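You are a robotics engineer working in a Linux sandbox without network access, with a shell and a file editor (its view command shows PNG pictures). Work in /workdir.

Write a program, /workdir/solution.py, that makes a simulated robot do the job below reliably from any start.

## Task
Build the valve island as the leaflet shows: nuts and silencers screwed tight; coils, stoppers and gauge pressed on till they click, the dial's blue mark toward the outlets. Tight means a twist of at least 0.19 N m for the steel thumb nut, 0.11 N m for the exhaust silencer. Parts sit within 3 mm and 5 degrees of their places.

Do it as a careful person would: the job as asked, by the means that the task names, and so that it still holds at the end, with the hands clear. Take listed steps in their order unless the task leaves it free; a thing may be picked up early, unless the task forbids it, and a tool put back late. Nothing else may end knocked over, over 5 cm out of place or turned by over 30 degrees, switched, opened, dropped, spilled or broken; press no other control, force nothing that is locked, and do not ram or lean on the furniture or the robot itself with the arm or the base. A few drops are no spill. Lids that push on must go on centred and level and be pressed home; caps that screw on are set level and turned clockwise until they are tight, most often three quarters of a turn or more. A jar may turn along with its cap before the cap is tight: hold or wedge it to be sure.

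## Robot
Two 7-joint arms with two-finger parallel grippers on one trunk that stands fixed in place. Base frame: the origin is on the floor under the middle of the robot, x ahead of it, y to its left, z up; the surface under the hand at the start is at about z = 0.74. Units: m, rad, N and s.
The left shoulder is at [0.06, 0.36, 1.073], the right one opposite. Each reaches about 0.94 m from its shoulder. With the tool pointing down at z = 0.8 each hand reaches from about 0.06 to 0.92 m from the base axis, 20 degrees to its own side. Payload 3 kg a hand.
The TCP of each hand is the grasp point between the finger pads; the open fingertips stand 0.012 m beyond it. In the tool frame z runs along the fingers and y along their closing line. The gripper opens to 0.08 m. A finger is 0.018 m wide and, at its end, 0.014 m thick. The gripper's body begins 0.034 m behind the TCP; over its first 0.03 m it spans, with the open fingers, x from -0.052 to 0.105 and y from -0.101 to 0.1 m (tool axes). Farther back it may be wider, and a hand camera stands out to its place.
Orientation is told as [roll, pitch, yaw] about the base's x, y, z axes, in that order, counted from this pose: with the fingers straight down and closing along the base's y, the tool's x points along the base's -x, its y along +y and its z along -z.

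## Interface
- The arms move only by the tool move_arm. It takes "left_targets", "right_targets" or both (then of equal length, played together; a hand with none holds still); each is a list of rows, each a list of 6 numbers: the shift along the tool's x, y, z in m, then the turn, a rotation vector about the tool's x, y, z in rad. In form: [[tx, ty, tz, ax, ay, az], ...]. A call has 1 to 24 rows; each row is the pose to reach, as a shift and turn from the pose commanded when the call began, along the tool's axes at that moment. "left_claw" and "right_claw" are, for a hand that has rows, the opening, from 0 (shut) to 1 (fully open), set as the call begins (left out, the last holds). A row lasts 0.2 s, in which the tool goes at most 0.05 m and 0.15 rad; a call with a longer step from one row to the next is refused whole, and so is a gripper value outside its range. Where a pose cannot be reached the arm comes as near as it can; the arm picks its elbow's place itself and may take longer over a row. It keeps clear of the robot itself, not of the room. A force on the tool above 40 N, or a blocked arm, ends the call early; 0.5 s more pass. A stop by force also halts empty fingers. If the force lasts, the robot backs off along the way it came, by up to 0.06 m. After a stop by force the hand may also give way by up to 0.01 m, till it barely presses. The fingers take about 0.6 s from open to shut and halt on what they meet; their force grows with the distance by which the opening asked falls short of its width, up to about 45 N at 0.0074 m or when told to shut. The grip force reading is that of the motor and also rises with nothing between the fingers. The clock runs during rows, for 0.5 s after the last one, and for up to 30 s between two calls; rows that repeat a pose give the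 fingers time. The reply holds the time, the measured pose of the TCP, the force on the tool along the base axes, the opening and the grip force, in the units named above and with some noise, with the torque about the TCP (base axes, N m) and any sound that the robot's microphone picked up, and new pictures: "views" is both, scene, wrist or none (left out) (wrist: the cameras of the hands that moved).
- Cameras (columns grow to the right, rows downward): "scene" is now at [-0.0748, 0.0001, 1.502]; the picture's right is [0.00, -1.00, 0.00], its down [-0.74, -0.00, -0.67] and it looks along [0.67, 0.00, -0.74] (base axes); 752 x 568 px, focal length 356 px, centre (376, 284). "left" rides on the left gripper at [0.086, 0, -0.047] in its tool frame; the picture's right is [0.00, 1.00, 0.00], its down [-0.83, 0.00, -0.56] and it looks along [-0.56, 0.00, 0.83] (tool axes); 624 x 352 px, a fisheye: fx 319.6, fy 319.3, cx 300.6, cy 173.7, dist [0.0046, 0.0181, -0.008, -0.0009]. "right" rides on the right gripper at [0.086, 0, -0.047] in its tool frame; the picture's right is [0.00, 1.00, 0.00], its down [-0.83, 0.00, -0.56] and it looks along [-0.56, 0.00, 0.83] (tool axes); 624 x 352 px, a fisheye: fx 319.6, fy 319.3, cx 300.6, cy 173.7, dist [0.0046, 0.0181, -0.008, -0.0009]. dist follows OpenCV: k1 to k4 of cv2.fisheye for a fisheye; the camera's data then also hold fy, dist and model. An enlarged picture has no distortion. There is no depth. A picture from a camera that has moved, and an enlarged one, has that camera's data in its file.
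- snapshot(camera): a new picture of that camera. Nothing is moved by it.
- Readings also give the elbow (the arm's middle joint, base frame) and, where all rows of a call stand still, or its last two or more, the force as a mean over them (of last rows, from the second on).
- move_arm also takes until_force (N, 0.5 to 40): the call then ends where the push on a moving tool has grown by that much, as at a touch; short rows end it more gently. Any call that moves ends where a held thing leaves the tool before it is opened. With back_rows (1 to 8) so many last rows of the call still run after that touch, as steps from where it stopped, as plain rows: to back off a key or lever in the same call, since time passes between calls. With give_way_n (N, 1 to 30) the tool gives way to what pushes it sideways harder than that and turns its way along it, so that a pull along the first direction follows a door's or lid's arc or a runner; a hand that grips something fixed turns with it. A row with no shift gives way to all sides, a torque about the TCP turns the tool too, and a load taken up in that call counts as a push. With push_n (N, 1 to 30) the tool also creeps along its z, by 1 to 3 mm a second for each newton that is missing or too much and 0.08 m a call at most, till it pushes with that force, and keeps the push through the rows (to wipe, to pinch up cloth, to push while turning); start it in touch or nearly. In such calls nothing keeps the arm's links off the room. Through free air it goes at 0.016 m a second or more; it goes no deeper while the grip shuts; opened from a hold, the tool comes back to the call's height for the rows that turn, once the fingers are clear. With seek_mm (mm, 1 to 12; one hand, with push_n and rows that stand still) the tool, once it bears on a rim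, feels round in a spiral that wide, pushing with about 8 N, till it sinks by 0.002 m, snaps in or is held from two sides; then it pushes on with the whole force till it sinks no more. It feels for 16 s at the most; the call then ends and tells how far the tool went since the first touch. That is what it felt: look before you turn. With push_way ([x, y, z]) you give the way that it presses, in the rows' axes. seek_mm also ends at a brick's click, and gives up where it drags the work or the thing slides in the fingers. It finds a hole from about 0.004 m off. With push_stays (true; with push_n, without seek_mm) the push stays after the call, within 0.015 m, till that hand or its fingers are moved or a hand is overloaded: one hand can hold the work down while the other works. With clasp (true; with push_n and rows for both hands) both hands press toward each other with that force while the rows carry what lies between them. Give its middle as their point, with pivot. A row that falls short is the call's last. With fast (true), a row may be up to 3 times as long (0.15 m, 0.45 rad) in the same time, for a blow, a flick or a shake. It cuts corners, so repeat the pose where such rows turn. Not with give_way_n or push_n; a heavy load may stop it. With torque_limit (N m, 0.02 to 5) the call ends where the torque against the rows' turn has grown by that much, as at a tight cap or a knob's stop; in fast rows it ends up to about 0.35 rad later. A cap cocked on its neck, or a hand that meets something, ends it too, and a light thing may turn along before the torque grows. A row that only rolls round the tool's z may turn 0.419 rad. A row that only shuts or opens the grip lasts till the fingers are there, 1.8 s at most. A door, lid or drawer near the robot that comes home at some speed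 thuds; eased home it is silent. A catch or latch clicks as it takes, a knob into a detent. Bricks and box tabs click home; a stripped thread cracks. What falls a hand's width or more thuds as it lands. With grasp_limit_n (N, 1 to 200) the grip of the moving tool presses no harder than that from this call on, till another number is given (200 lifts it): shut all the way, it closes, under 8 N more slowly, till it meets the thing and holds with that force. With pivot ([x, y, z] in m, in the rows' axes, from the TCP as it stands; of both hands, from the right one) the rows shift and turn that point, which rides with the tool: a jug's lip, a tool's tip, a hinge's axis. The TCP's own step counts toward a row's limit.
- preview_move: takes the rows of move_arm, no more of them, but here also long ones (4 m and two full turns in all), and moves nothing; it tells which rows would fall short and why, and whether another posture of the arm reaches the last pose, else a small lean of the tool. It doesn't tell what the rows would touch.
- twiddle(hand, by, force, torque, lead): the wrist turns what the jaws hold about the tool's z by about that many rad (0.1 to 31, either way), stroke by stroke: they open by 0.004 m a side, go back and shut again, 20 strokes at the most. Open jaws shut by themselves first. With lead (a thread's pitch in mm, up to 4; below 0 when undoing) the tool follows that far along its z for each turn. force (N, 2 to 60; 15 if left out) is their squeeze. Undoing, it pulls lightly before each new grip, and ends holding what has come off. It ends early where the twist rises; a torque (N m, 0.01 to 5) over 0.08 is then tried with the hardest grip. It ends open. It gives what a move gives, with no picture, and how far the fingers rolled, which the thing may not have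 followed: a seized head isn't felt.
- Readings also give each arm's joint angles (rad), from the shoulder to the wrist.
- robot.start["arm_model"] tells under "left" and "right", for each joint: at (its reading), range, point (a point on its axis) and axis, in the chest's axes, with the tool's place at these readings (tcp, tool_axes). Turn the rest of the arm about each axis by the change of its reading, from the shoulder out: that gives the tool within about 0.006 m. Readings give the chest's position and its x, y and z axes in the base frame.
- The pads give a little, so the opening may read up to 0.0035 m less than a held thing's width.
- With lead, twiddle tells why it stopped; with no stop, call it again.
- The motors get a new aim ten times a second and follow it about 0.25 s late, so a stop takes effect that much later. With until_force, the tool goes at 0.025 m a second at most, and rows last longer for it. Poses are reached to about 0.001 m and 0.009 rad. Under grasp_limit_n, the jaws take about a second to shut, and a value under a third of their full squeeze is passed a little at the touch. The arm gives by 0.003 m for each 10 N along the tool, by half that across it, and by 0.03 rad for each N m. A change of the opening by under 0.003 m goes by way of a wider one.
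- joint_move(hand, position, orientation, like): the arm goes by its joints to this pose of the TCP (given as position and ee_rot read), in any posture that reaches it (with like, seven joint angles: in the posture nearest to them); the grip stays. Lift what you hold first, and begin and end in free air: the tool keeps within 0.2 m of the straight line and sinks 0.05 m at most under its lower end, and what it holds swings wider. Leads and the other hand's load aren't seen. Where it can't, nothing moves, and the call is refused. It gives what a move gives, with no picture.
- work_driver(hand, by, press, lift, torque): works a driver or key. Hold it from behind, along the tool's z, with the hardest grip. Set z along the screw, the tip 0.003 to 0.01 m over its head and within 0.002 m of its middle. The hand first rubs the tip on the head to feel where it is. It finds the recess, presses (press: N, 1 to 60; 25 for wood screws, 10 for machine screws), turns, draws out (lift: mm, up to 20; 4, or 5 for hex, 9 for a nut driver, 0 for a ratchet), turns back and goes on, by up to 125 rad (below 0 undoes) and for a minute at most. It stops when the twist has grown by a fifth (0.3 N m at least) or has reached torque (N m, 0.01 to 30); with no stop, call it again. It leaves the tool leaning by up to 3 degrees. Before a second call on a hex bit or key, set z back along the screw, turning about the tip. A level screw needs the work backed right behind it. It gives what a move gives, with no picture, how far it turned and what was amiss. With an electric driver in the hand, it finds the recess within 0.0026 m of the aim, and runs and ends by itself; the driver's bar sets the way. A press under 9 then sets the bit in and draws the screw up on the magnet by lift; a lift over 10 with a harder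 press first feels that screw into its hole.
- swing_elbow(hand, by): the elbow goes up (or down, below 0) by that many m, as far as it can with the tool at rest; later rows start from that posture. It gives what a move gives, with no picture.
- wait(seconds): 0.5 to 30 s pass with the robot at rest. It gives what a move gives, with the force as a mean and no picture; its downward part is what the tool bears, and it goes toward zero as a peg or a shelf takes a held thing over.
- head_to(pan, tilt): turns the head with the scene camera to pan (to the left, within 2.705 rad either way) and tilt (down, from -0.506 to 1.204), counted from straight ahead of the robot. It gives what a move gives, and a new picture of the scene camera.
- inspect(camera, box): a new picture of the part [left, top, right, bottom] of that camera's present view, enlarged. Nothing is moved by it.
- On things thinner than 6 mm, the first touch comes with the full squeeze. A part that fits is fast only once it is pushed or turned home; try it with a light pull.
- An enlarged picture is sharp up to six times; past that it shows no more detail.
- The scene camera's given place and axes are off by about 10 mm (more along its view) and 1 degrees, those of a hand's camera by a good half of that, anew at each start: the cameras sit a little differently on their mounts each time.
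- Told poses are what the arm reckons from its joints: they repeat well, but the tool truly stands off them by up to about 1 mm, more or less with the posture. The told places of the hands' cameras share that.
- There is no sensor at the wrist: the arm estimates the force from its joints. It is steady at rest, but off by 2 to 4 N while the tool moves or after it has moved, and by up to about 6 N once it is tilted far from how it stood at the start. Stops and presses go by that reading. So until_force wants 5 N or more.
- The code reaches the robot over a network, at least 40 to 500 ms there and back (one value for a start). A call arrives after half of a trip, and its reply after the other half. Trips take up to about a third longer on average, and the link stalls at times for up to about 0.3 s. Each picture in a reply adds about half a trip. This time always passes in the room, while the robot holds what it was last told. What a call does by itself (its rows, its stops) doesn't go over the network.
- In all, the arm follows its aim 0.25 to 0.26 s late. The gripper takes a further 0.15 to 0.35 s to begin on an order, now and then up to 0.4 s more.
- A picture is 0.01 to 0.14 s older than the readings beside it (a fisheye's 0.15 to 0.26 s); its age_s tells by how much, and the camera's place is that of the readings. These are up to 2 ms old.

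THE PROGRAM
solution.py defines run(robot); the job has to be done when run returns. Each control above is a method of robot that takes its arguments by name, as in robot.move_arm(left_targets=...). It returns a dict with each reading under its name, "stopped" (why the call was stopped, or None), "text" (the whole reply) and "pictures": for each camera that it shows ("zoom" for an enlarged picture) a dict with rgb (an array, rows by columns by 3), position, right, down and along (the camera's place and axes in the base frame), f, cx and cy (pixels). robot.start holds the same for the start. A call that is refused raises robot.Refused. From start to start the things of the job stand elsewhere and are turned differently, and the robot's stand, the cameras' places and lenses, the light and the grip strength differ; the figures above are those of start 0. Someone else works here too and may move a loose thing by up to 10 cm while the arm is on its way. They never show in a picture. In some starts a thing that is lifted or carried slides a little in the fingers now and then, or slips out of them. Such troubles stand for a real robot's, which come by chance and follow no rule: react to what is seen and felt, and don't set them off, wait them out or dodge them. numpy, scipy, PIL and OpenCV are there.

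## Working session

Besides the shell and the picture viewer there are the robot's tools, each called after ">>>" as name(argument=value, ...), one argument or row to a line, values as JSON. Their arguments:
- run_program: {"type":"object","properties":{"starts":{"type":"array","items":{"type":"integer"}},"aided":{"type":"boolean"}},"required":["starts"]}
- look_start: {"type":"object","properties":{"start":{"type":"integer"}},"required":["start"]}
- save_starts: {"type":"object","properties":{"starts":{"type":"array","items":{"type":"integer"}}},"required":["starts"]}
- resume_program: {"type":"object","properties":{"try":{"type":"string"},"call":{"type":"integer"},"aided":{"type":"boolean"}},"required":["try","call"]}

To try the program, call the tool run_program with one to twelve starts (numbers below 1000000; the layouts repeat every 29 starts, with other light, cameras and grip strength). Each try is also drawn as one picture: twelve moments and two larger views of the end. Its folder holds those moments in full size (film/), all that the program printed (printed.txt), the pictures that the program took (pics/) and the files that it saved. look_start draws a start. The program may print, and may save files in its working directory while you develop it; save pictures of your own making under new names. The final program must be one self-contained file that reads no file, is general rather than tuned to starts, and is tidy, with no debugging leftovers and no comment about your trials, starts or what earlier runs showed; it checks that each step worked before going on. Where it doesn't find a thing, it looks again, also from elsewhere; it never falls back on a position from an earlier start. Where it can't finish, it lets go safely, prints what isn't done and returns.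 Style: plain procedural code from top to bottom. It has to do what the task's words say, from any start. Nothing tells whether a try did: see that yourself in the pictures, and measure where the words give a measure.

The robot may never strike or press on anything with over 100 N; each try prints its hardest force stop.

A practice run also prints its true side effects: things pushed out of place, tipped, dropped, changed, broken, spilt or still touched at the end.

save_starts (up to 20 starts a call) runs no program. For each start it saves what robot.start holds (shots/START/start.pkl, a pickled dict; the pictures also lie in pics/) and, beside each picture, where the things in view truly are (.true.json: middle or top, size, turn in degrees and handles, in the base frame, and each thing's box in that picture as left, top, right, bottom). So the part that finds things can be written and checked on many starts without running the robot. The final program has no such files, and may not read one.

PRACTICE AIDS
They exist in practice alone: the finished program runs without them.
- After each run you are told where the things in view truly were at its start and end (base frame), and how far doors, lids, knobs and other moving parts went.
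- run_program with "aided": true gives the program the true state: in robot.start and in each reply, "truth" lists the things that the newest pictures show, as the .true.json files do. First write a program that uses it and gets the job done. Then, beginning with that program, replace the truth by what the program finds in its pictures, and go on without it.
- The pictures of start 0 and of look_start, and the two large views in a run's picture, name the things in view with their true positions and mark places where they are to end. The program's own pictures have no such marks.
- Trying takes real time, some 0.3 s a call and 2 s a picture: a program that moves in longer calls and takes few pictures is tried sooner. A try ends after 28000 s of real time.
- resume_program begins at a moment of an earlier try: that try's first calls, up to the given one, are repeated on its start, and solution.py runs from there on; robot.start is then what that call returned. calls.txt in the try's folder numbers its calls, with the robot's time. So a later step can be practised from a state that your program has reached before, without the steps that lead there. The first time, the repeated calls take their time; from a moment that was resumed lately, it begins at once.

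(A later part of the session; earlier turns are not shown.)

```bash
cd /workdir && ls && wc -l src/*.py dev/*.py && cat build.py
```

```text
base0.py
build.py
cal004.npy
dev
fake.py
lib.py
meas1.py
meas2.py
meas3.py
mont.py
pics
runs
shots
solution.py
src
start0
v
  113 src/a_base.py
  173 src/b_models.py
   45 src/c_vision.py
  275 src/d_arm.py
   67 src/e_job.py
   22 dev/gather.py
   16 dev/hooks.py
  711 total
import sys,glob
txt='\n\n'.join(open(f).read().rstrip('\n')+'\n' for f in sorted(glob.glob('/workdir/src/*.py')))
open('/workdir/lib.py','w').write(txt)
for f in sys.argv[1:]: txt+='\n\n'+open('/workdir/dev/'+f+'.py').read()
open('/workdir/solution.py','w').write(txt)
compile(txt,'solution.py','exec')
```

```bash
cd /workdir && cat src/a_base.py src/b_models.py
```

```text
"""Build the valve island: valves, clamp bar, nuts, silencers, coils, stoppers, gauge.

Every thing on the bench has a small solid model, which is matched to the
pictures first by its colours and then by its edges. The same models give a
height map that keeps the hands clear. A part that cannot be taken from above
by a hand that also reaches its seat is first stood up on a free spot.

Poses are 4 x 4 matrices in the base frame; lengths are in metres, except in
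the model tables, which are in millimetres.
"""
from types import SimpleNamespace

import cv2
import numpy as np
from scipy.spatial.transform import Rotation

MM = 0.001
DEG = np.pi / 180
TABLE = 0.74
HANDS = ("left", "right")
UP = np.array([0.0, 0.0, 1.0])

# What is known during a run: the robot, its readings, the cameras and the things.
S = SimpleNamespace()


class Trouble(Exception):
    """A step did not work; the text tells what was seen or felt."""


# ---------------------------------------------------------------- geometry

def frame(position=(0, 0, 0), rotation=np.eye(3)):
    """Pose, or array of poses, from positions and rotation matrices."""
    position, rotation = np.asarray(position, float), np.asarray(rotation, float)
    pose = np.zeros(np.broadcast_shapes(position.shape[:-1], rotation.shape[:-2]) + (4, 4))
    pose[..., :3, :3], pose[..., :3, 3], pose[..., 3, 3] = rotation, position, 1
    return pose


def shift(x=0.0, y=0.0, z=0.0):
    return frame(np.stack(np.broadcast_arrays(x, y, z), -1))


def turn(x=0.0, y=0.0, z=0.0):
    """Pure rotation by the rotation vector (x, y, z)."""
    vector = np.stack(np.broadcast_arrays(x, y, z), -1).astype(float)
    matrices = Rotation.from_rotvec(vector.reshape(-1, 3)).as_matrix()
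    return frame(rotation=matrices.reshape(vector.shape + (3,)))


def twist(six):
    """Pose from a shift and a rotation vector."""
    six = np.moveaxis(np.asarray(six, float), -1, 0)
    return shift(*six[:3]) @ turn(*six[3:])


def untwist(pose):
    turns = Rotation.from_matrix(pose[..., :3, :3].reshape(-1, 3, 3)).as_rotvec()
    return np.concatenate([pose[..., :3, 3], turns.reshape(pose.shape[:-2] + (3,))], -1)


def inverse(pose):
    back = np.swapaxes(pose[..., :3, :3], -1, -2)
    return frame(-(back @ pose[..., :3, 3:])[..., 0], back)


def moved(pose, points):
    """Points (n, 3) as carried by a pose or by each of an array of poses."""
    return points @ np.swapaxes(pose[..., :3, :3], -1, -2) + pose[..., None, :3, 3]


def length(vectors):
    return np.linalg.norm(vectors, axis=-1)


def unit(vectors):
    return vectors / np.maximum(length(vectors), 1e-12)[..., None]


def tilt(pose):
    """Angle between a pose's z axis and the vertical."""
    return np.arccos(np.clip(pose[..., 2, 2], -1, 1))


def heading(pose):
    return np.arctan2(pose[..., 1, 0], pose[..., 0, 0])


def wrapped(angle):
    return (angle + np.pi) % (2 * np.pi) - np.pi


def blend(start, end, share):
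    """Poses on the straight way from start to end."""
    return start @ twist(np.multiply.outer(share, untwist(inverse(start) @ end)))


def grid(*axes):
    return [a.ravel() for a in np.meshgrid(*axes, indexing="ij")]


def circle(count):
    return np.arange(count) * 2 * np.pi / count


def cells(low, high, spacing):
    """Middles of equal cells, no wider than spacing, that fill low..high."""
    count = max(1, int(np.ceil((high - low) / spacing)))
    return low + (np.arange(count) + 0.5) * (high - low) / count


DOWN = turn(y=np.pi)
# ---------------------------------------------------------------- models (millimetres)

def drum(z0, z1, r0, r1, paint, x=0, y=0):
    """Cylinder or cone frustum along z."""
    r = max(r0, r1)
    return SimpleNamespace(low=np.array([x - r, y - r, z0]) * MM, high=np.array([x + r, y + r, z1]) * MM,
                           radii=(r0 * MM, r1 * MM), paint=paint)


def block(x, y, z, paint):
    low, high = np.array([x, y, z], float).T * MM
    return SimpleNamespace(low=low, high=high, radii=None, paint=paint)


# The manifold's origin lies on its top face, amid the gaskets; +y points away from the outlets.
PLATE = 26 * MM
STATIONS = (-60, -20, 20, 60)
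STUDS = (-102, 102)
EXHAUSTS = (-95, 95)
AUXILIARIES = (-48, 48)
STUD_ROW, PORT_ROW, STEM = -14, -66, 14
LEAFLET_LEAN = 30 * DEG
WALLS = np.array([0.21, -0.72])

# A part's origin is the middle of its foot; +z is up when it is fitted.
SOLIDS = {
    "manifold": [block((-122, 122), (-93, 37), (-26, 0), "plate")]
    + [block((x - 10.8, x + 10.8), (-26.8, 26.8), (0, 0.05), "black") for x in STATIONS]
    + [drum(0, 8.5, 2.5, 2.5, "plain", x, y) for x in STATIONS for y in (-20, 20)]
    + [drum(0, 50, 4, 4, "plain", x, STUD_ROW) for x in STUDS]
    + [drum(0, 0.05, r, r, "hole", x, PORT_ROW) for x, r in ((-95, 7), (-48, 4.5), (0, 5.5), (48, 4.5), (95, 7))]
    + [block((x - 4, x + 4), (-100, -93), (-17, -9), "plain") for x in STATIONS],
    "valve": [block((-12, 12), (-28, 28), (0, 30), "blue"),
              block((-12.05, 12.05), (-19, 19), (14, 25), "label"),
              drum(30, 44.5, 4.5, 4.5, "steel", 0, STEM), drum(44.5, 46, 4.5, 3, "steel", 0, STEM)],
    "bar": [block((-114, 114), (-9, 9), (0, 8), "orange")]
    + [drum(-0.05, 8.05, 5, 5, "hole", x) for x in STUDS],
    "nut": [drum(0, 2.2, 9, 9, "steel"), drum(2.2, 13, 7.5, 7.5, "steel"), drum(13, 25, 12.6, 12.6, "steel"),
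            drum(-0.05, 0, 4.6, 4.6, "hole")],
    "silencer": [drum(0, 1.5, 5, 6.4, "brass"), drum(1.5, 9, 6.4, 6.4, "brass"), drum(9, 16, 12, 12, "hexagon"),
                 drum(16, 37, 10, 10, "brown"), drum(37, 40, 10, 8, "brown")],
    "coil": [drum(0, 8, 12, 12, "black"), drum(8, 14.5, 12, 12, "white"), drum(14.5, 22, 12, 12, "black"),
             drum(22, 24.5, 12, 10, "black"), drum(24.5, 25, 3, 3, "amber")],
    "stopper": [drum(0, 1.3, 2.8, 4, "red"), drum(1.3, 10, 4, 4, "red"), drum(10, 25, 7.3, 7.3, "red"),
                drum(25, 26, 7.3, 6.2, "red")],
    "gauge": [drum(0, 10, 5, 5, "brass"), drum(10, 16, 8, 8, "hexagon"), drum(16, 32, 21, 21, "black"),
              drum(32, 32.05, 19, 19, "white")],
    "left mat": [block((-140, 140), (-120, 120), (0, 8), "beige")]
    + [drum(8, 14, 3, 3, "plain", 0, y) for y in (-84, -28, 28, 84)],
    "right mat": [block((-140, 140), (-120, 120), (0, 8), "green")]
    + [drum(8, 14, 11, 11, "white", 90, y) for y in (-70, 0, 70)]
    + [drum(8, 14, 9, 9, "white", 16, y) for y in (0, 70)]
    + [drum(8, 18, 4, 4, "plain", -61, y) for y in (0, 70)],
    "leaflet": [block((0, 2), (-210, 210), (0, 297), "white")],
}

# Boxes (x, y, z, spacing of check points) round the hand's body, its camera and its flange, in the tool frame.
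HAND_BODY = [((-17, 17), (-101, 101), (-52, -34), 8), ((-32, 32), (-104, 104), (-110, -62), 16),
             ((-53, -30), (-30, 30), (-95, -42), 10), ((72, 100), (-22, 22), (-60, -44), 9),
             ((30, 114), (-22, 22), (-95, -66), 14), ((-50, 50), (-50, 50), (-170, -105), 25)]


def surface(solid, spacing):
    """Points on a solid, their normals and the area that each stands for."""
    low, high = solid.low, solid.high
    patches = []
    if solid.radii is None:
        for axis, side in zip(*grid([0, 1, 2], [-1, 1])):
            spans = [cells(low[k], high[k], spacing) for k in range(3)]
            spans[axis] = [high[axis] if side > 0 else low[axis]]
            patches.append((np.stack(grid(*spans), 1), side * np.eye(3)[axis], np.delete(high - low, axis).prod()))
    else:
        (r0, r1), middle = solid.radii, (low + high) * [0.5, 0.5, 0]
        angle, z = grid(circle(max(6, int(np.pi * (r0 + r1) / spacing))), cells(low[2], high[2], spacing))
        out = np.stack([np.cos(angle), np.sin(angle), 0 * angle], 1)
        side = middle + out * np.interp(z, [low[2], high[2]], [r0, r1])[:, None] + np.outer(z, UP)
        patches.append((side, unit(out * (high[2] - low[2]) + (r0 - r1) * UP),
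                        np.pi * (r0 + r1) * np.hypot(high[2] - low[2], r0 - r1)))
        for z, r, way in ((low[2], r0, -1), (high[2], r1, 1)):
            k = np.arange(max(3, int(np.pi * r * r / spacing ** 2))) + 0.5
            disc = r * np.sqrt(k / len(k))[:, None] * np.stack([np.cos(2.4 * k), np.sin(2.4 * k), 0 * k], 1)
            patches.append((middle + disc + z * UP, way * UP, np.pi * r * r))
    return (np.vstack([p for p, _, _ in patches]), np.vstack([np.broadcast_to(n, p.shape) for p, n, _ in patches]),
            np.concatenate([np.full(len(p), area / len(p)) for p, _, area in patches]))


def rims(solid, spacing):
    """Points on a solid's sharp edges, and the edges' directions there."""
    low, high = solid.low, solid.high
    lines = []
    if solid.radii is None:
        for axis in np.flatnonzero(high - low > MM):
            spans = [[low[k], high[k]] for k in range(3)]
            spans[axis] = cells(low[axis] + 0.5 * MM, high[axis] - 0.5 * MM, spacing)
            lines.append((np.stack(grid(*spans), 1), np.eye(3)[axis]))
    else:
        for z, r in zip((low[2], high[2]), solid.radii):
            angle = circle(max(16, int(2 * np.pi * r / spacing)))
            out = np.stack([np.cos(angle), np.sin(angle), 0 * angle], 1)
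            lines.append(((low + high) * [0.5, 0.5, 0] + r * out + z * UP, np.cross(UP, out)))
    return np.vstack([p for p, _ in lines]), np.vstack([np.broadcast_to(t, p.shape) for p, t in lines])


def pierce(solid, eye, rays):
    """Distance along each ray to a solid (infinite for a miss) and the normal there."""
    rays = np.where(abs(rays) < 1e-9, 1e-9, rays)
    bounds = (solid.low - eye) / rays, (solid.high - eye) / rays
    enter, leave = np.minimum(*bounds), np.maximum(*bounds)
    if solid.radii is None:
        depth = enter.max(1)
        normals = -np.sign(rays) * (enter == depth[:, None])
        return np.where((depth < leave.min(1)) & (depth > 0), depth, np.inf), normals
    slope = (solid.radii[1] - solid.radii[0]) / (solid.high[2] - solid.low[2])
    off = (eye - (solid.low + solid.high) / 2)[..., :2]
    radius = solid.radii[0] + slope * (eye[..., 2] - solid.low[2])
    a = (rays[:, :2] ** 2).sum(1) - (slope * rays[:, 2]) ** 2
    b = (rays[:, :2] * off).sum(1) - slope * radius * rays[:, 2]
    c = (off ** 2).sum(-1) - radius ** 2
    root = b * b - a * c
    side = (-b - np.sqrt(np.maximum(root, 0))) / np.where(abs(a) < 1e-15, 1e-15, a)
    cap = enter[:, 2]
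    on_cap = (a * cap + 2 * b) * cap + c <= 0
    on_side = (root > 0) & (side > cap) & (side < leave[:, 2])
    depth = np.where(on_cap, cap, np.where(on_side, side, np.inf))
    normals = unit(np.c_[unit(off + side[:, None] * rays[:, :2]), np.full(len(rays), -slope)])
    normals[on_cap] = -np.sign(rays[on_cap, 2:]) * UP
    return np.where(depth > 0, depth, np.inf), normals


def cast(bodies, eye, rays):
    """What rays meet first among (solids, pose) pairs: distance, body number, paint and normal."""
    depth, body = np.full(len(rays), np.inf), np.full(len(rays), -1)
    paint, normal = np.full(len(rays), "", "U8"), np.zeros((len(rays), 3))
    for number, (solids, pose) in enumerate(bodies):
        local_eye, local_rays = (eye - pose[:3, 3]) @ pose[:3, :3], rays @ pose[:3, :3]
        for solid in solids:
            to_middle = (solid.low + solid.high) / 2 - local_eye
            miss = (to_middle ** 2).sum(-1) - (to_middle * local_rays).sum(1) ** 2
            near = np.flatnonzero(miss < ((solid.high - solid.low) ** 2).sum() / 4)
            if len(near):
                new, normals = pierce(solid, local_eye if local_eye.ndim == 1 else local_eye[near], local_rays[near])
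                first = new < depth[near]
                hit = near[first]
                depth[hit], body[hit], paint[hit] = new[first], number, solid.paint
                normal[hit] = normals[first] @ pose[:3, :3].T
    return depth, body, paint, normal


SHAPES = {}
SIGHTLINES = unit(surface(block((-9, 9), (-9, 9), (-9, 9), ""), 4 * MM)[0])


def shape(kind):
    """Samples of a model: its skin for the map, coloured points for searching, edges for fitting."""
    if kind not in SHAPES:
        solids = SOLIDS[kind]
        low, high = np.min([s.low for s in solids], 0), np.max([s.high for s in solids], 0)
        spacing = np.sqrt(sum(surface(s, 1.0)[2].sum() for s in solids) / (900 if kind == "manifold" else 400))
        samples = [surface(s, spacing) for s in solids]
        points, normals, areas = (np.concatenate(column) for column in zip(*samples))
        paints = np.concatenate([[s.paint] * len(sample[2]) for s, sample in zip(solids, samples)])
        rays = np.repeat(SIGHTLINES, len(points), 0)
        starts = np.tile(points + 0.01 * MM * normals, (len(SIGHTLINES), 1)) - rays
        open_air = cast([(solids, np.eye(4))], starts, rays)[0].reshape(len(SIGHTLINES), -1) > 1 - 0.01 * MM
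        shown = open_air * np.maximum(0, -SIGHTLINES @ normals.T) * areas
        seen = shown.max(0) > 0
        edges = [rims(s, spacing / 4) for s in solids]
        skin = np.vstack([surface(s, 1.4 * MM)[0] for s in solids] + [rims(s, MM)[0] for s in solids])
        SHAPES[kind] = SimpleNamespace(
            middle=(low + high) / 2, radius=length(high - low) / 2, height=high[2], skin=skin,
            points=points[seen], paints=paints[seen], shown=shown[:, seen].astype(np.float32),
            edges=np.vstack([p for p, _ in edges]), tangents=np.vstack([t for _, t in edges]))
    return SHAPES[kind]
```

```bash
cd /workdir && cat src/c_vision.py src/d_arm.py src/e_job.py dev/hooks.py dev/gather.py
```

```text
# ---------------------------------------------------------------- pictures

def as_view(camera, picture):
    """A picture with its camera's told pose, and the hands as they stood."""
    pose = frame(picture["position"], np.c_[picture["right"], picture["down"], picture["along"]])
    pose[:3, :3] = Rotation.from_matrix(pose[:3, :3]).as_matrix()
    return SimpleNamespace(camera=camera, rgb=picture["rgb"], told=pose, f=picture["f"],
                           centre=np.array([picture["cx"], picture["cy"]]) - 0.5,
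                           tool=dict(S.tool), width=dict(S.width))


def eye_pose(view):
    """The camera's pose, corrected for how it sits on its mount."""
    return view.told @ twist(S.mount[view.camera])


def project(view, points):
    """Pixels of points given in the camera's own frame."""
    return view.centre + view.f * points[..., :2] / np.maximum(points[..., 2:], 1e-3)


def pixels_of(view, points):
    return project(view, moved(inverse(eye_pose(view)), points))


def rays_through(view, pixels):
    local = np.c_[(pixels - view.centre) / view.f, np.ones(len(pixels))]
    return unit(local) @ eye_pose(view)[:3, :3].T


def photograph(camera, target, radius):
    """An enlarged picture of the ball of this radius round the target."""
    lens = S.lens[camera]
    pose = (S.tool[camera] @ lens.pose if camera in HANDS else lens.pose) @ twist(S.mount[camera])
    local = moved(inverse(pose), np.array([target]))[0]
    angle = np.arctan2(length(local[:2]), local[2])
    spread = np.arcsin(min(radius / length(local), 0.6))
    if camera in HANDS:
        middle, half = lens.centre + lens.f * angle * unit(local[:2]), lens.f * spread * np.ones(2)
    else:
        middle, half = project(lens, local), lens.f * radius / local[2] * lens.size / lens.size[0]
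    half = np.minimum(half * max(1, lens.size[0] / 12 / half[0]), lens.size / 2)
    middle = np.clip(middle, half, lens.size - half)
    box = np.r_[middle - half, middle + half].round().astype(int).tolist()
    return as_view(camera, S.robot.inspect(camera=camera, box=box)["pictures"]["zoom"])
# ---------------------------------------------------------------- arm kinematics

def arm_frames(hand, joints):
    """Tool poses, joint axes and joint places for joint angles (n, 7)."""
    model = S.arm_model[hand]
    rotation = np.tile(np.eye(3), (len(joints), 1, 1))
    offset = np.tile(S.chest, (len(joints), 1))
    axes, places = [], []
    for axis, point, angle in zip(model.axis, model.point, (joints - model.at).T):
        axes.append(rotation @ axis)
        places.append(rotation @ point + offset)
        cross = np.cross(np.eye(3), axis)
        angle = angle[:, None, None]
        rotation = rotation @ (np.eye(3) + np.sin(angle) * cross + (1 - np.cos(angle)) * (cross @ cross))
        offset = places[-1] - rotation @ point
    tool = frame(rotation @ model.tcp + offset, rotation @ model.tool_axes.T)
    return tool, np.stack(axes, 1), np.stack(places, 1)


def joint_room(hand):
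    """Usable joint ranges: short of the stops and of the fully stretched elbow."""
    low, high = S.arm_model[hand].range.T + np.array([[0.1], [-0.1]])
    low[3] = 0.53
    return low, high


def solve_from(hand, goals, joints):
    """Damped least-squares inverse kinematics from given first guesses."""
    low, high = joint_room(hand)
    joints = np.clip(joints, low, high)
    busy = np.arange(len(goals))
    reached = np.zeros(len(goals), bool)
    for step in range(45):
        now = joints[busy]
        tool, axes, places = arm_frames(hand, now)
        miss = goals[busy, :3, 3] - tool[:, :3, 3]
        skew = untwist(goals[busy] @ inverse(tool))[:, 3:]
        error = np.concatenate([miss, 0.3 * skew], 1)
        reached[busy] = length(error) < 0.4 * MM
        jacobian = np.concatenate([np.cross(axes, tool[:, None, :3, 3] - places), 0.3 * axes], 2)
        relax = np.maximum(low + 0.35 - now, 0) - np.maximum(now - high + 0.35, 0)
        relax[:, 2] -= 0.15 * now[:, 2]
        relax *= step < 15
        error -= (relax[:, None] @ jacobian)[:, 0]
        jacobian *= np.where((now <= low) | (now >= high), 0.3, 1)[..., None]
        square = np.swapaxes(jacobian, 1, 2) @ jacobian + 1e-4 * np.eye(6)
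        change = (jacobian @ np.linalg.solve(square, error[..., None]))[..., 0] + relax
        change *= np.minimum(1, 0.5 / np.maximum(abs(change).max(1), 1e-9))[:, None]
        go_on = ~reached[busy] | (step < 12)
        joints[busy[go_on]] = np.clip(now + change, low, high)[go_on]
        busy = busy[go_on]
        if not len(busy):
            break
    return joints, reached


def posture_cost(hand, joints):
    """Near zero for an easy posture; grows near the stops and with a swung elbow."""
    low, high = joint_room(hand)
    near_stop = np.maximum(0, 0.4 - np.minimum(joints - low, high - joints)) / 0.4
    return (near_stop ** 2).sum(1) + 0.5 * joints[:, 2] ** 2 + 0.1 * joints[:, 4] ** 2


def postures(hand, goals):
    """Joint angles for each goal and their cost, which is infinite out of reach."""
    model = S.arm_model[hand]
    best, cost = np.tile(model.at, (len(goals), 1)), np.full(len(goals), np.inf)
    away = goals[:, :3, 3] - S.chest - model.point[0]
    wrist = length(away - 0.207 * goals[:, :3, 2])
    guess = np.tile([0, 0.5, 0, 1.7, 0, 0.9, 0], (len(goals), 1))
    guess[:, 0] = np.arctan2(away[:, 1], away[:, 0]) * model.axis[0, 2]
    tool, axes, _ = arm_frames(hand, guess)
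    roll = (untwist(goals @ inverse(tool))[:, 3:] * axes[:, 6]).sum(1)
    middle = model.range[6].mean()
    roll = wrapped(roll - middle)
    for swing, other_way in ((0, 0), (0, 1), (0.9, 0), (-0.9, 0)):
        todo = np.flatnonzero((cost > 1) & (wrist < 0.81) & ((abs(roll) > 2.2) | (not other_way)))
        if not len(todo):
            continue
        guess[:, 6] = middle + roll - other_way * 2 * np.pi * np.sign(roll)
        guess[:, 2], guess[:, 4] = swing, -swing
        joints, reached = solve_from(hand, goals[todo], guess[todo])
        new = np.where(reached & arm_is_clear(hand, joints), posture_cost(hand, joints), np.inf)
        better = new < cost[todo]
        best[todo[better]], cost[todo[better]] = joints[better], new[better]
    return best, cost


# ---------------------------------------------------------------- keeping clear

MAP_CORNER = np.array([0.1, -1.0])
MAP_SIZE = (1200, 2000)
MARGINS = (1, 2, 4, 7, 12)


def map_cell(points):
    """Flat index of the 1 mm map cell under each point."""
    row = np.clip(((points[..., 0] - MAP_CORNER[0]) / MM).astype(int), 0, MAP_SIZE[0] - 1)
    column = np.clip(((points[..., 1] - MAP_CORNER[1]) / MM).astype(int), 0, MAP_SIZE[1] - 1)
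    return row * MAP_SIZE[1] + column


def chart(without=()):
    """Make the height map of the bench, and copies of it widened by each margin."""
    heights = np.full(MAP_SIZE, TABLE, np.float32)
    for thing in S.things:
        if thing.pose is not None and not any(thing is other for other in without):
            points = moved(thing.pose, shape(thing.kind).skin)
            np.maximum.at(heights.reshape(-1), map_cell(points), points[:, 2].astype(np.float32))
    heights = cv2.morphologyEx(heights, cv2.MORPH_CLOSE, np.ones((3, 3), np.uint8))
    if S.leaflet.pose is not None:
        back, right = ((S.leaflet.pose[:2, 3] + WALLS - MAP_CORNER) / MM).astype(int)
        heights[back:], heights[:, :max(right, 0)] = 2.0, 2.0
    S.heights = heights.reshape(-1)
    S.widened = [cv2.dilate(heights, cv2.getStructuringElement(cv2.MORPH_ELLIPSE, (2 * m + 1,) * 2)).reshape(-1)
                 for m in MARGINS]
    S.roomy = cv2.dilate(heights, np.ones((41, 41), np.uint8)).reshape(-1)


def box_points(x, y, z, spacing):
    """Points on the faces, edges and corners of a box given in millimetres."""
    axes = [np.linspace(a, b, max(2, int(np.ceil((b - a) / spacing)) + 1)) for a, b in (x, y, z)]
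    points = np.stack(grid(*axes), 1)
    outer = ((points == points.min(0)) | (points == points.max(0))).any(1)
    return points[outer] * MM


def hand_points(opening, closing=None):
    """Outline of the hand, with all that the fingers sweep between two openings."""
    outer, inner = opening / 2 / MM, (opening if closing is None else closing) / 2 / MM
    finger = np.vstack([box_points((-9, 9), (inner, outer + 15), (-9, 11.5), 6),
                        box_points((-10, 10), (outer + 12, outer + 21), (-18, -17), 7),
                        box_points((-11, 11), (outer + 12, outer + 27), (-27, -25), 7)])
    return np.vstack([finger, finger * [1, -1, 1]] + [box_points(*box) for box in HAND_BODY])


def clearance(poses, points):
    """The widest margin (mm) that points carried by each pose keep sideways; 0 if none."""
    margin = np.zeros(len(poses))
    for first in range(0, len(poses), 200):
        world = moved(poses[first:first + 200].astype(np.float32), points.astype(np.float32))
        cell = map_cell(world)
        for width, heights in zip(MARGINS, S.widened):
            margin[first:first + 200][(world[..., 2] - heights[cell]).min(1) > 0.7 * MM] = width
    return margin


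def arm_is_clear(hand, joints):
    """Whether wrist and forearm stay off the bench and the things on it."""
    _, axes, places = arm_frames(hand, joints)
    wrist, elbow = places[:, 5], places[:, 3]
    middles = np.stack([wrist + 0.06 * axes[:, 5], wrist - 0.06 * axes[:, 5], places[:, 6],
                        wrist + 0.3 * (elbow - wrist), wrist + 0.6 * (elbow - wrist), elbow], 1)
    ball = unit(np.array([d for d in zip(*grid([-1, 0, 1], [-1, 0, 1], [-1, 0])) if any(d)], float))
    points = (middles[:, :, None] + 0.06 * ball).reshape(len(joints), -1, 3)
    return (points[..., 2] > S.roomy[map_cell(points)]).all(1)


# ---------------------------------------------------------------- moving

def note(reply):
    """Keep the readings of a reply."""
    for hand in HANDS:
        angles = Rotation.from_euler("xyz", reply[hand + "_ee_rot"]).as_matrix()
        S.tool[hand] = frame(reply[hand + "_position"], angles) @ DOWN
        S.joints[hand] = np.array(reply[hand + "_joint angles"])
        S.width[hand] = reply[hand + "_width"]
    S.heard += [line for line in reply["text"].splitlines() if line.startswith("heard")]
    return reply


def play(hand, poses, opening=None, **options):
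    """One call of move_arm through these tool poses. Tracks the commanded pose."""
    rows = untwist(inverse(S.aim[hand]) @ poses)
    options[hand + "_targets"] = rows.tolist()
    if opening is not None:
        options[hand + "_claw"] = float(np.clip(opening / 0.08, 0, 1))
    reply = note(S.robot.move_arm(**options))
    off = untwist(inverse(poses[-1]) @ S.tool[hand])
    on_track = not reply["stopped"] and length(off[:3]) < 2.5 * MM and length(off[3:]) < 0.025
    S.aim[hand] = blend(poses[-1], S.tool[hand], 0.3) if on_track else S.tool[hand]
    return reply


def rows_along(way, speed):
    """Even rows along a way of poses, and for each the index of the pose that it has passed."""
    steps = untwist(inverse(way[:-1]) @ way[1:])
    effort = np.r_[0, np.cumsum(np.maximum(length(steps[:, :3]) / speed, length(steps[:, 3:]) / 0.14) + 1e-9)]
    marks = np.interp(np.linspace(0, effort[-1], int(effort[-1]) + 2)[1:], effort, np.arange(len(way)))
    passed = np.minimum(marks.astype(int), len(steps) - 1)
    return way[passed] @ twist(steps[passed] * (marks - passed)[:, None]), passed


def follow(hand, way, speed=0.046, opening=None, **options):
    """Go along a way of poses and come to rest at its end."""
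    while True:
        poses, passed = rows_along(np.concatenate([S.aim[hand][None], way]), speed)
        if len(poses) <= 21:
            return play(hand, np.concatenate([poses, poses[-1:]]), opening, **options)
        reply = play(hand, poses[:20], opening, **options)
        if reply["stopped"] or "out of reach" in reply["text"]:
            return reply
        way = way[passed[19]:]


def off_goal(hand, goal):
    off = untwist(inverse(goal) @ S.tool[hand])
    return length(off[:3]) > 3 * MM or length(off[3:]) > 0.03


def glide(hand, goal, speed=0.046, opening=None):
    """Straight move through free air."""
    reply = follow(hand, goal[None], speed, opening)
    if reply["stopped"] or off_goal(hand, goal):
        raise Trouble(f"the {hand} hand did not arrive ({reply['stopped'] or 'short of its goal'})")


def touch(hand, goal, force=6.0):
    """Slow straight move that ends at a touch. Tells whether it did."""
    return bool(follow(hand, goal[None], 5 * MM, until_force=force)["stopped"])


def set_fingers(hand, opening, force=None, rows=1):
    options = {} if force is None else {"grasp_limit_n": force}
    return play(hand, np.tile(S.aim[hand], (rows, 1, 1)), opening, **options)


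def free_way(hand, goal, joints, points):
    """A way to the goal: straight for the joints, and arched as high as it must be."""
    share = np.linspace(0, 1, 61)[1:]
    way = arm_frames(hand, S.joints[hand] + np.outer(share, joints - S.joints[hand]))[0]
    way = way @ blend(np.eye(4), inverse(way[-1]) @ goal, share)
    inward = unit((S.chest + S.arm_model[hand].point[0] - way[:, :3, 3]) * [1, 1, 0])
    arch = np.minimum(1, np.minimum(share, 1 - share) / 0.15)[:, None]
    best, most = way, -1
    for rise, pull in ((0, 0), (0.03, 0.01), (0.03, 0.06), (0.07, 0.03), (0.07, 0.12), (0.13, 0.1), (0.1, 0.2)):
        arched = frame(arch * (rise * UP + pull * inward)) @ way
        margins = clearance(shift(z=-10 * MM) @ arched, points)
        worth = np.sort(margins)[:12].sum()
        if worth > most:
            best, most = arched, worth
        if margins.min() >= min(MARGINS[-1], max(margins[[0, -1]].min(), 1)):
            return arched
    return best


def travel(hand, goal, joints=None, opening=None):
    """Take the hand, and what it holds, clear of everything to a pose in free air."""
    if joints is None:
        found, cost = postures(hand, goal[None])
        if np.isinf(cost[0]):
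            raise Trouble(f"the {hand} hand cannot reach a pose that it needs")
        joints = found[0]
    other = HANDS[hand == "left"]
    if goal is not PARKED[hand] and length(S.tool[other][:3, 3] - PARKED[other][:3, 3]) > 0.03:
        travel(other, PARKED[other])
    held = S.held[hand]
    chart(without=[held.part] if held else [])
    points = hand_points(max(S.width[hand], opening or 0), S.width[hand])
    if held:
        points = np.vstack([points, moved(held.pose, shape(held.part.kind).points)])
    reply = follow(hand, free_way(hand, goal, joints, points), opening=opening)
    if reply["stopped"]:
        raise Trouble(f"the {hand} hand was stopped on its way ({reply['stopped']})")
    if off_goal(hand, goal) or abs(S.joints[hand] - joints).max() > 0.7:
        angles = Rotation.from_matrix((goal @ DOWN)[:3, :3]).as_euler("xyz")
        note(S.robot.joint_move(hand=hand, position=goal[:3, 3].tolist(), orientation=angles.tolist(),
                                like=joints.tolist()))
        S.aim[hand] = blend(goal, S.tool[hand], 0.3)
        if off_goal(hand, goal):
            S.aim[hand] = S.tool[hand]
            raise Trouble(f"the {hand} hand did not arrive")


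PARKED = {"left": shift(0.41, 0.47, 0.93) @ DOWN, "right": shift(0.41, -0.43, 0.93) @ DOWN}
# ---------------------------------------------------------------- the job

def new_thing(kind, pose=None):
    thing = SimpleNamespace(kind=kind, pose=pose, seat=None)
    S.things.append(thing)
    return thing


def begin(robot):
    """Set up the state from the start readings."""
    start = robot.start
    vars(S).clear()
    S.robot, S.chest, S.random = robot, np.array(start["chest position"]), np.random.default_rng(0)
    S.arm_model = {hand: SimpleNamespace(**{key: np.array(value) for key, value in start["arm_model"][hand].items()})
                   for hand in HANDS}
    for model in S.arm_model.values():
        model.axis, model.tool_axes = unit(model.axis), Rotation.from_matrix(model.tool_axes).as_matrix()
    S.tool, S.joints, S.width, S.heard, S.things = {}, {}, {}, [], []
    note(start)
    S.aim, S.held = dict(S.tool), dict.fromkeys(HANDS)
    S.lens, S.mount, S.white = {}, {}, {}
    for camera, picture in start["pictures"].items():
        view = as_view(camera, picture)
        pose = inverse(S.tool[camera]) @ view.told if camera in HANDS else view.told
        S.lens[camera] = SimpleNamespace(pose=pose, f=view.f, centre=view.centre,
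                                         size=np.array(view.rgb.shape[1::-1]))
        S.mount[camera] = np.zeros(6)
    S.manifold, S.leaflet = new_thing("manifold"), new_thing("leaflet")
    S.mats = [new_thing("left mat"), new_thing("right mat")]
    chart()


def viewpoints(hand, target, distances, leans=(0, 0.3, 0.6), nods=(0,)):
    """Reachable, clear tool poses whose camera sees the target, with their joints and costs."""
    yaw, lean, distance, nod = grid(circle(24), leans, distances, nods)
    poses = turn(z=yaw) @ turn(y=lean) @ DOWN
    eye = poses @ S.lens[hand].pose @ twist(S.mount[hand]) @ turn(x=nod)
    poses[:, :3, 3] = target - eye[:, :3, 3] - distance[:, None] * eye[:, :3, 2]
    poses = poses[clearance(shift(z=-0.02) @ poses, hand_points(0.08)) >= MARGINS[-1]]
    joints, cost = postures(hand, poses)
    good = cost < 1.5
    return poses[good], joints[good], cost[good]


def calibration_views(hand):
    """Pictures of the manifold from places that differ as much as the arm allows."""
    target = moved(S.manifold.pose, np.array([[0, -20 * MM, 0]]))[0]
    chart()
    poses, joints, cost = viewpoints(hand, target, (0.22, 0.28, 0.38), (-0.2, 0, 0.3, 0.6), (-0.15, 0.15))
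    eyes = poses @ S.lens[hand].pose
    distance = length(eyes[:, :3, 3] - target)
    traits = np.c_[0.7 * poses[:, :3, 0], poses[:, :3, 2], 7 * distance]
    chosen = [int(np.argmin(cost + 4 * distance + length(poses[:, :3, 2] + UP) + poses[:, 0, 0]))]
    while len(chosen) < 5:
        novelty = length(traits[:, None] - traits[chosen]).min(1)
        chosen.append(int(np.argmax(novelty - 0.3 * cost - distance)))
    views = []
    for k in sorted(chosen, key=lambda k: -joints[k, 6]):
        travel(hand, poses[k], joints[k])
        views.append(photograph(hand, target, 0.135))
    return views


def head_views():
    """The bench in four enlarged pictures of the head camera."""
    return [photograph("scene", [x, y, TABLE], radius)
            for x, y, radius in ((0.68, 0.05, 0.62), (0.68, 0.38, 0.3), (0.68, 0.03, 0.3), (0.68, -0.3, 0.3))]
# ======== development hooks
import pickle as _pk, time as _time
np.set_printoptions(precision=4, suppress=True, linewidth=200)
_VIEWS = []
_photograph = photograph
def photograph(camera, target, radius):
    v = _photograph(camera, target, radius)
    v.target, v.radius = np.array(target), radius
    v.things = [(t.kind, None if t.pose is None else t.pose.copy()) for t in S.things]
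    _VIEWS.append(v)
    return v
def _dump():
    st = {k: v for k, v in vars(S).items() if k not in ('robot', 'heights', 'widened', 'roomy')}
    for v in _VIEWS:
        for k in [k for k in vars(v) if k in ('colour', 'maps', 'tone')]: delattr(v, k)
    _pk.dump((st, _VIEWS), open('views.pkl', 'wb'))
def run(robot):
    try:
        t0=_time.time()
        begin(robot)
        m=[t for t in robot.start['truth'] if 'manifold' in t['name']][0]
        S.manifold.pose=shift(*m['centre'][:2],0.766)@turn(z=m['yaw']*DEG)@shift(y=0.0315)
        for hand in HANDS: travel(hand,PARKED[hand])
        hv=head_views()
        v=hv[0]; g=v.rgb.astype(float)
        x,y=grid(np.arange(0.75,0.98,0.002),np.arange(-0.35,0.45,0.004)); uv=pixels_of(v,np.c_[x,y,0*x+TABLE]).round().astype(int)
        c=g[uv[:,1].clip(0,567),uv[:,0].clip(0,751)].reshape(115,-1,3); L=c.sum(2)
        d=np.maximum(np.minimum(L[4:]-L[2:-2],3*(L[:-4]-L[2:-2])),0); d=cv2.blur(np.minimum(d,120),(1,3))
        sc=cv2.blur(d,(100,1),borderType=cv2.BORDER_CONSTANT); i,j=np.unravel_index(sc.argmax(),sc.shape)
        S.leaflet.pose=shift(0.75+0.002*(i+2)-0.01,-0.35+0.004*j,TABLE)@turn(y=LEAFLET_LEAN); print('leaflet',S.leaflet.pose[:3,3])
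        for hand,side in zip(HANDS,(1,-1)):
            calibration_views(hand)
            for x in (0.78,0.6):
                tg=np.array([x,S.leaflet.pose[1,3]-0.03+side*0.33,TABLE])
                P,J,C=viewpoints(hand,tg,(0.42,),(0,0.3))
                k=np.argmin(C+P[:,0,0]); travel(hand,P[k],J[k]); print(hand,J[k]-S.joints[hand]); photograph(hand,tg,0.25)
        print('real',t0,_time.time()-t0)
    finally: _dump()
```

```bash
cd /workdir && python3 build.py hooks gather
```

```text
(no output)
```

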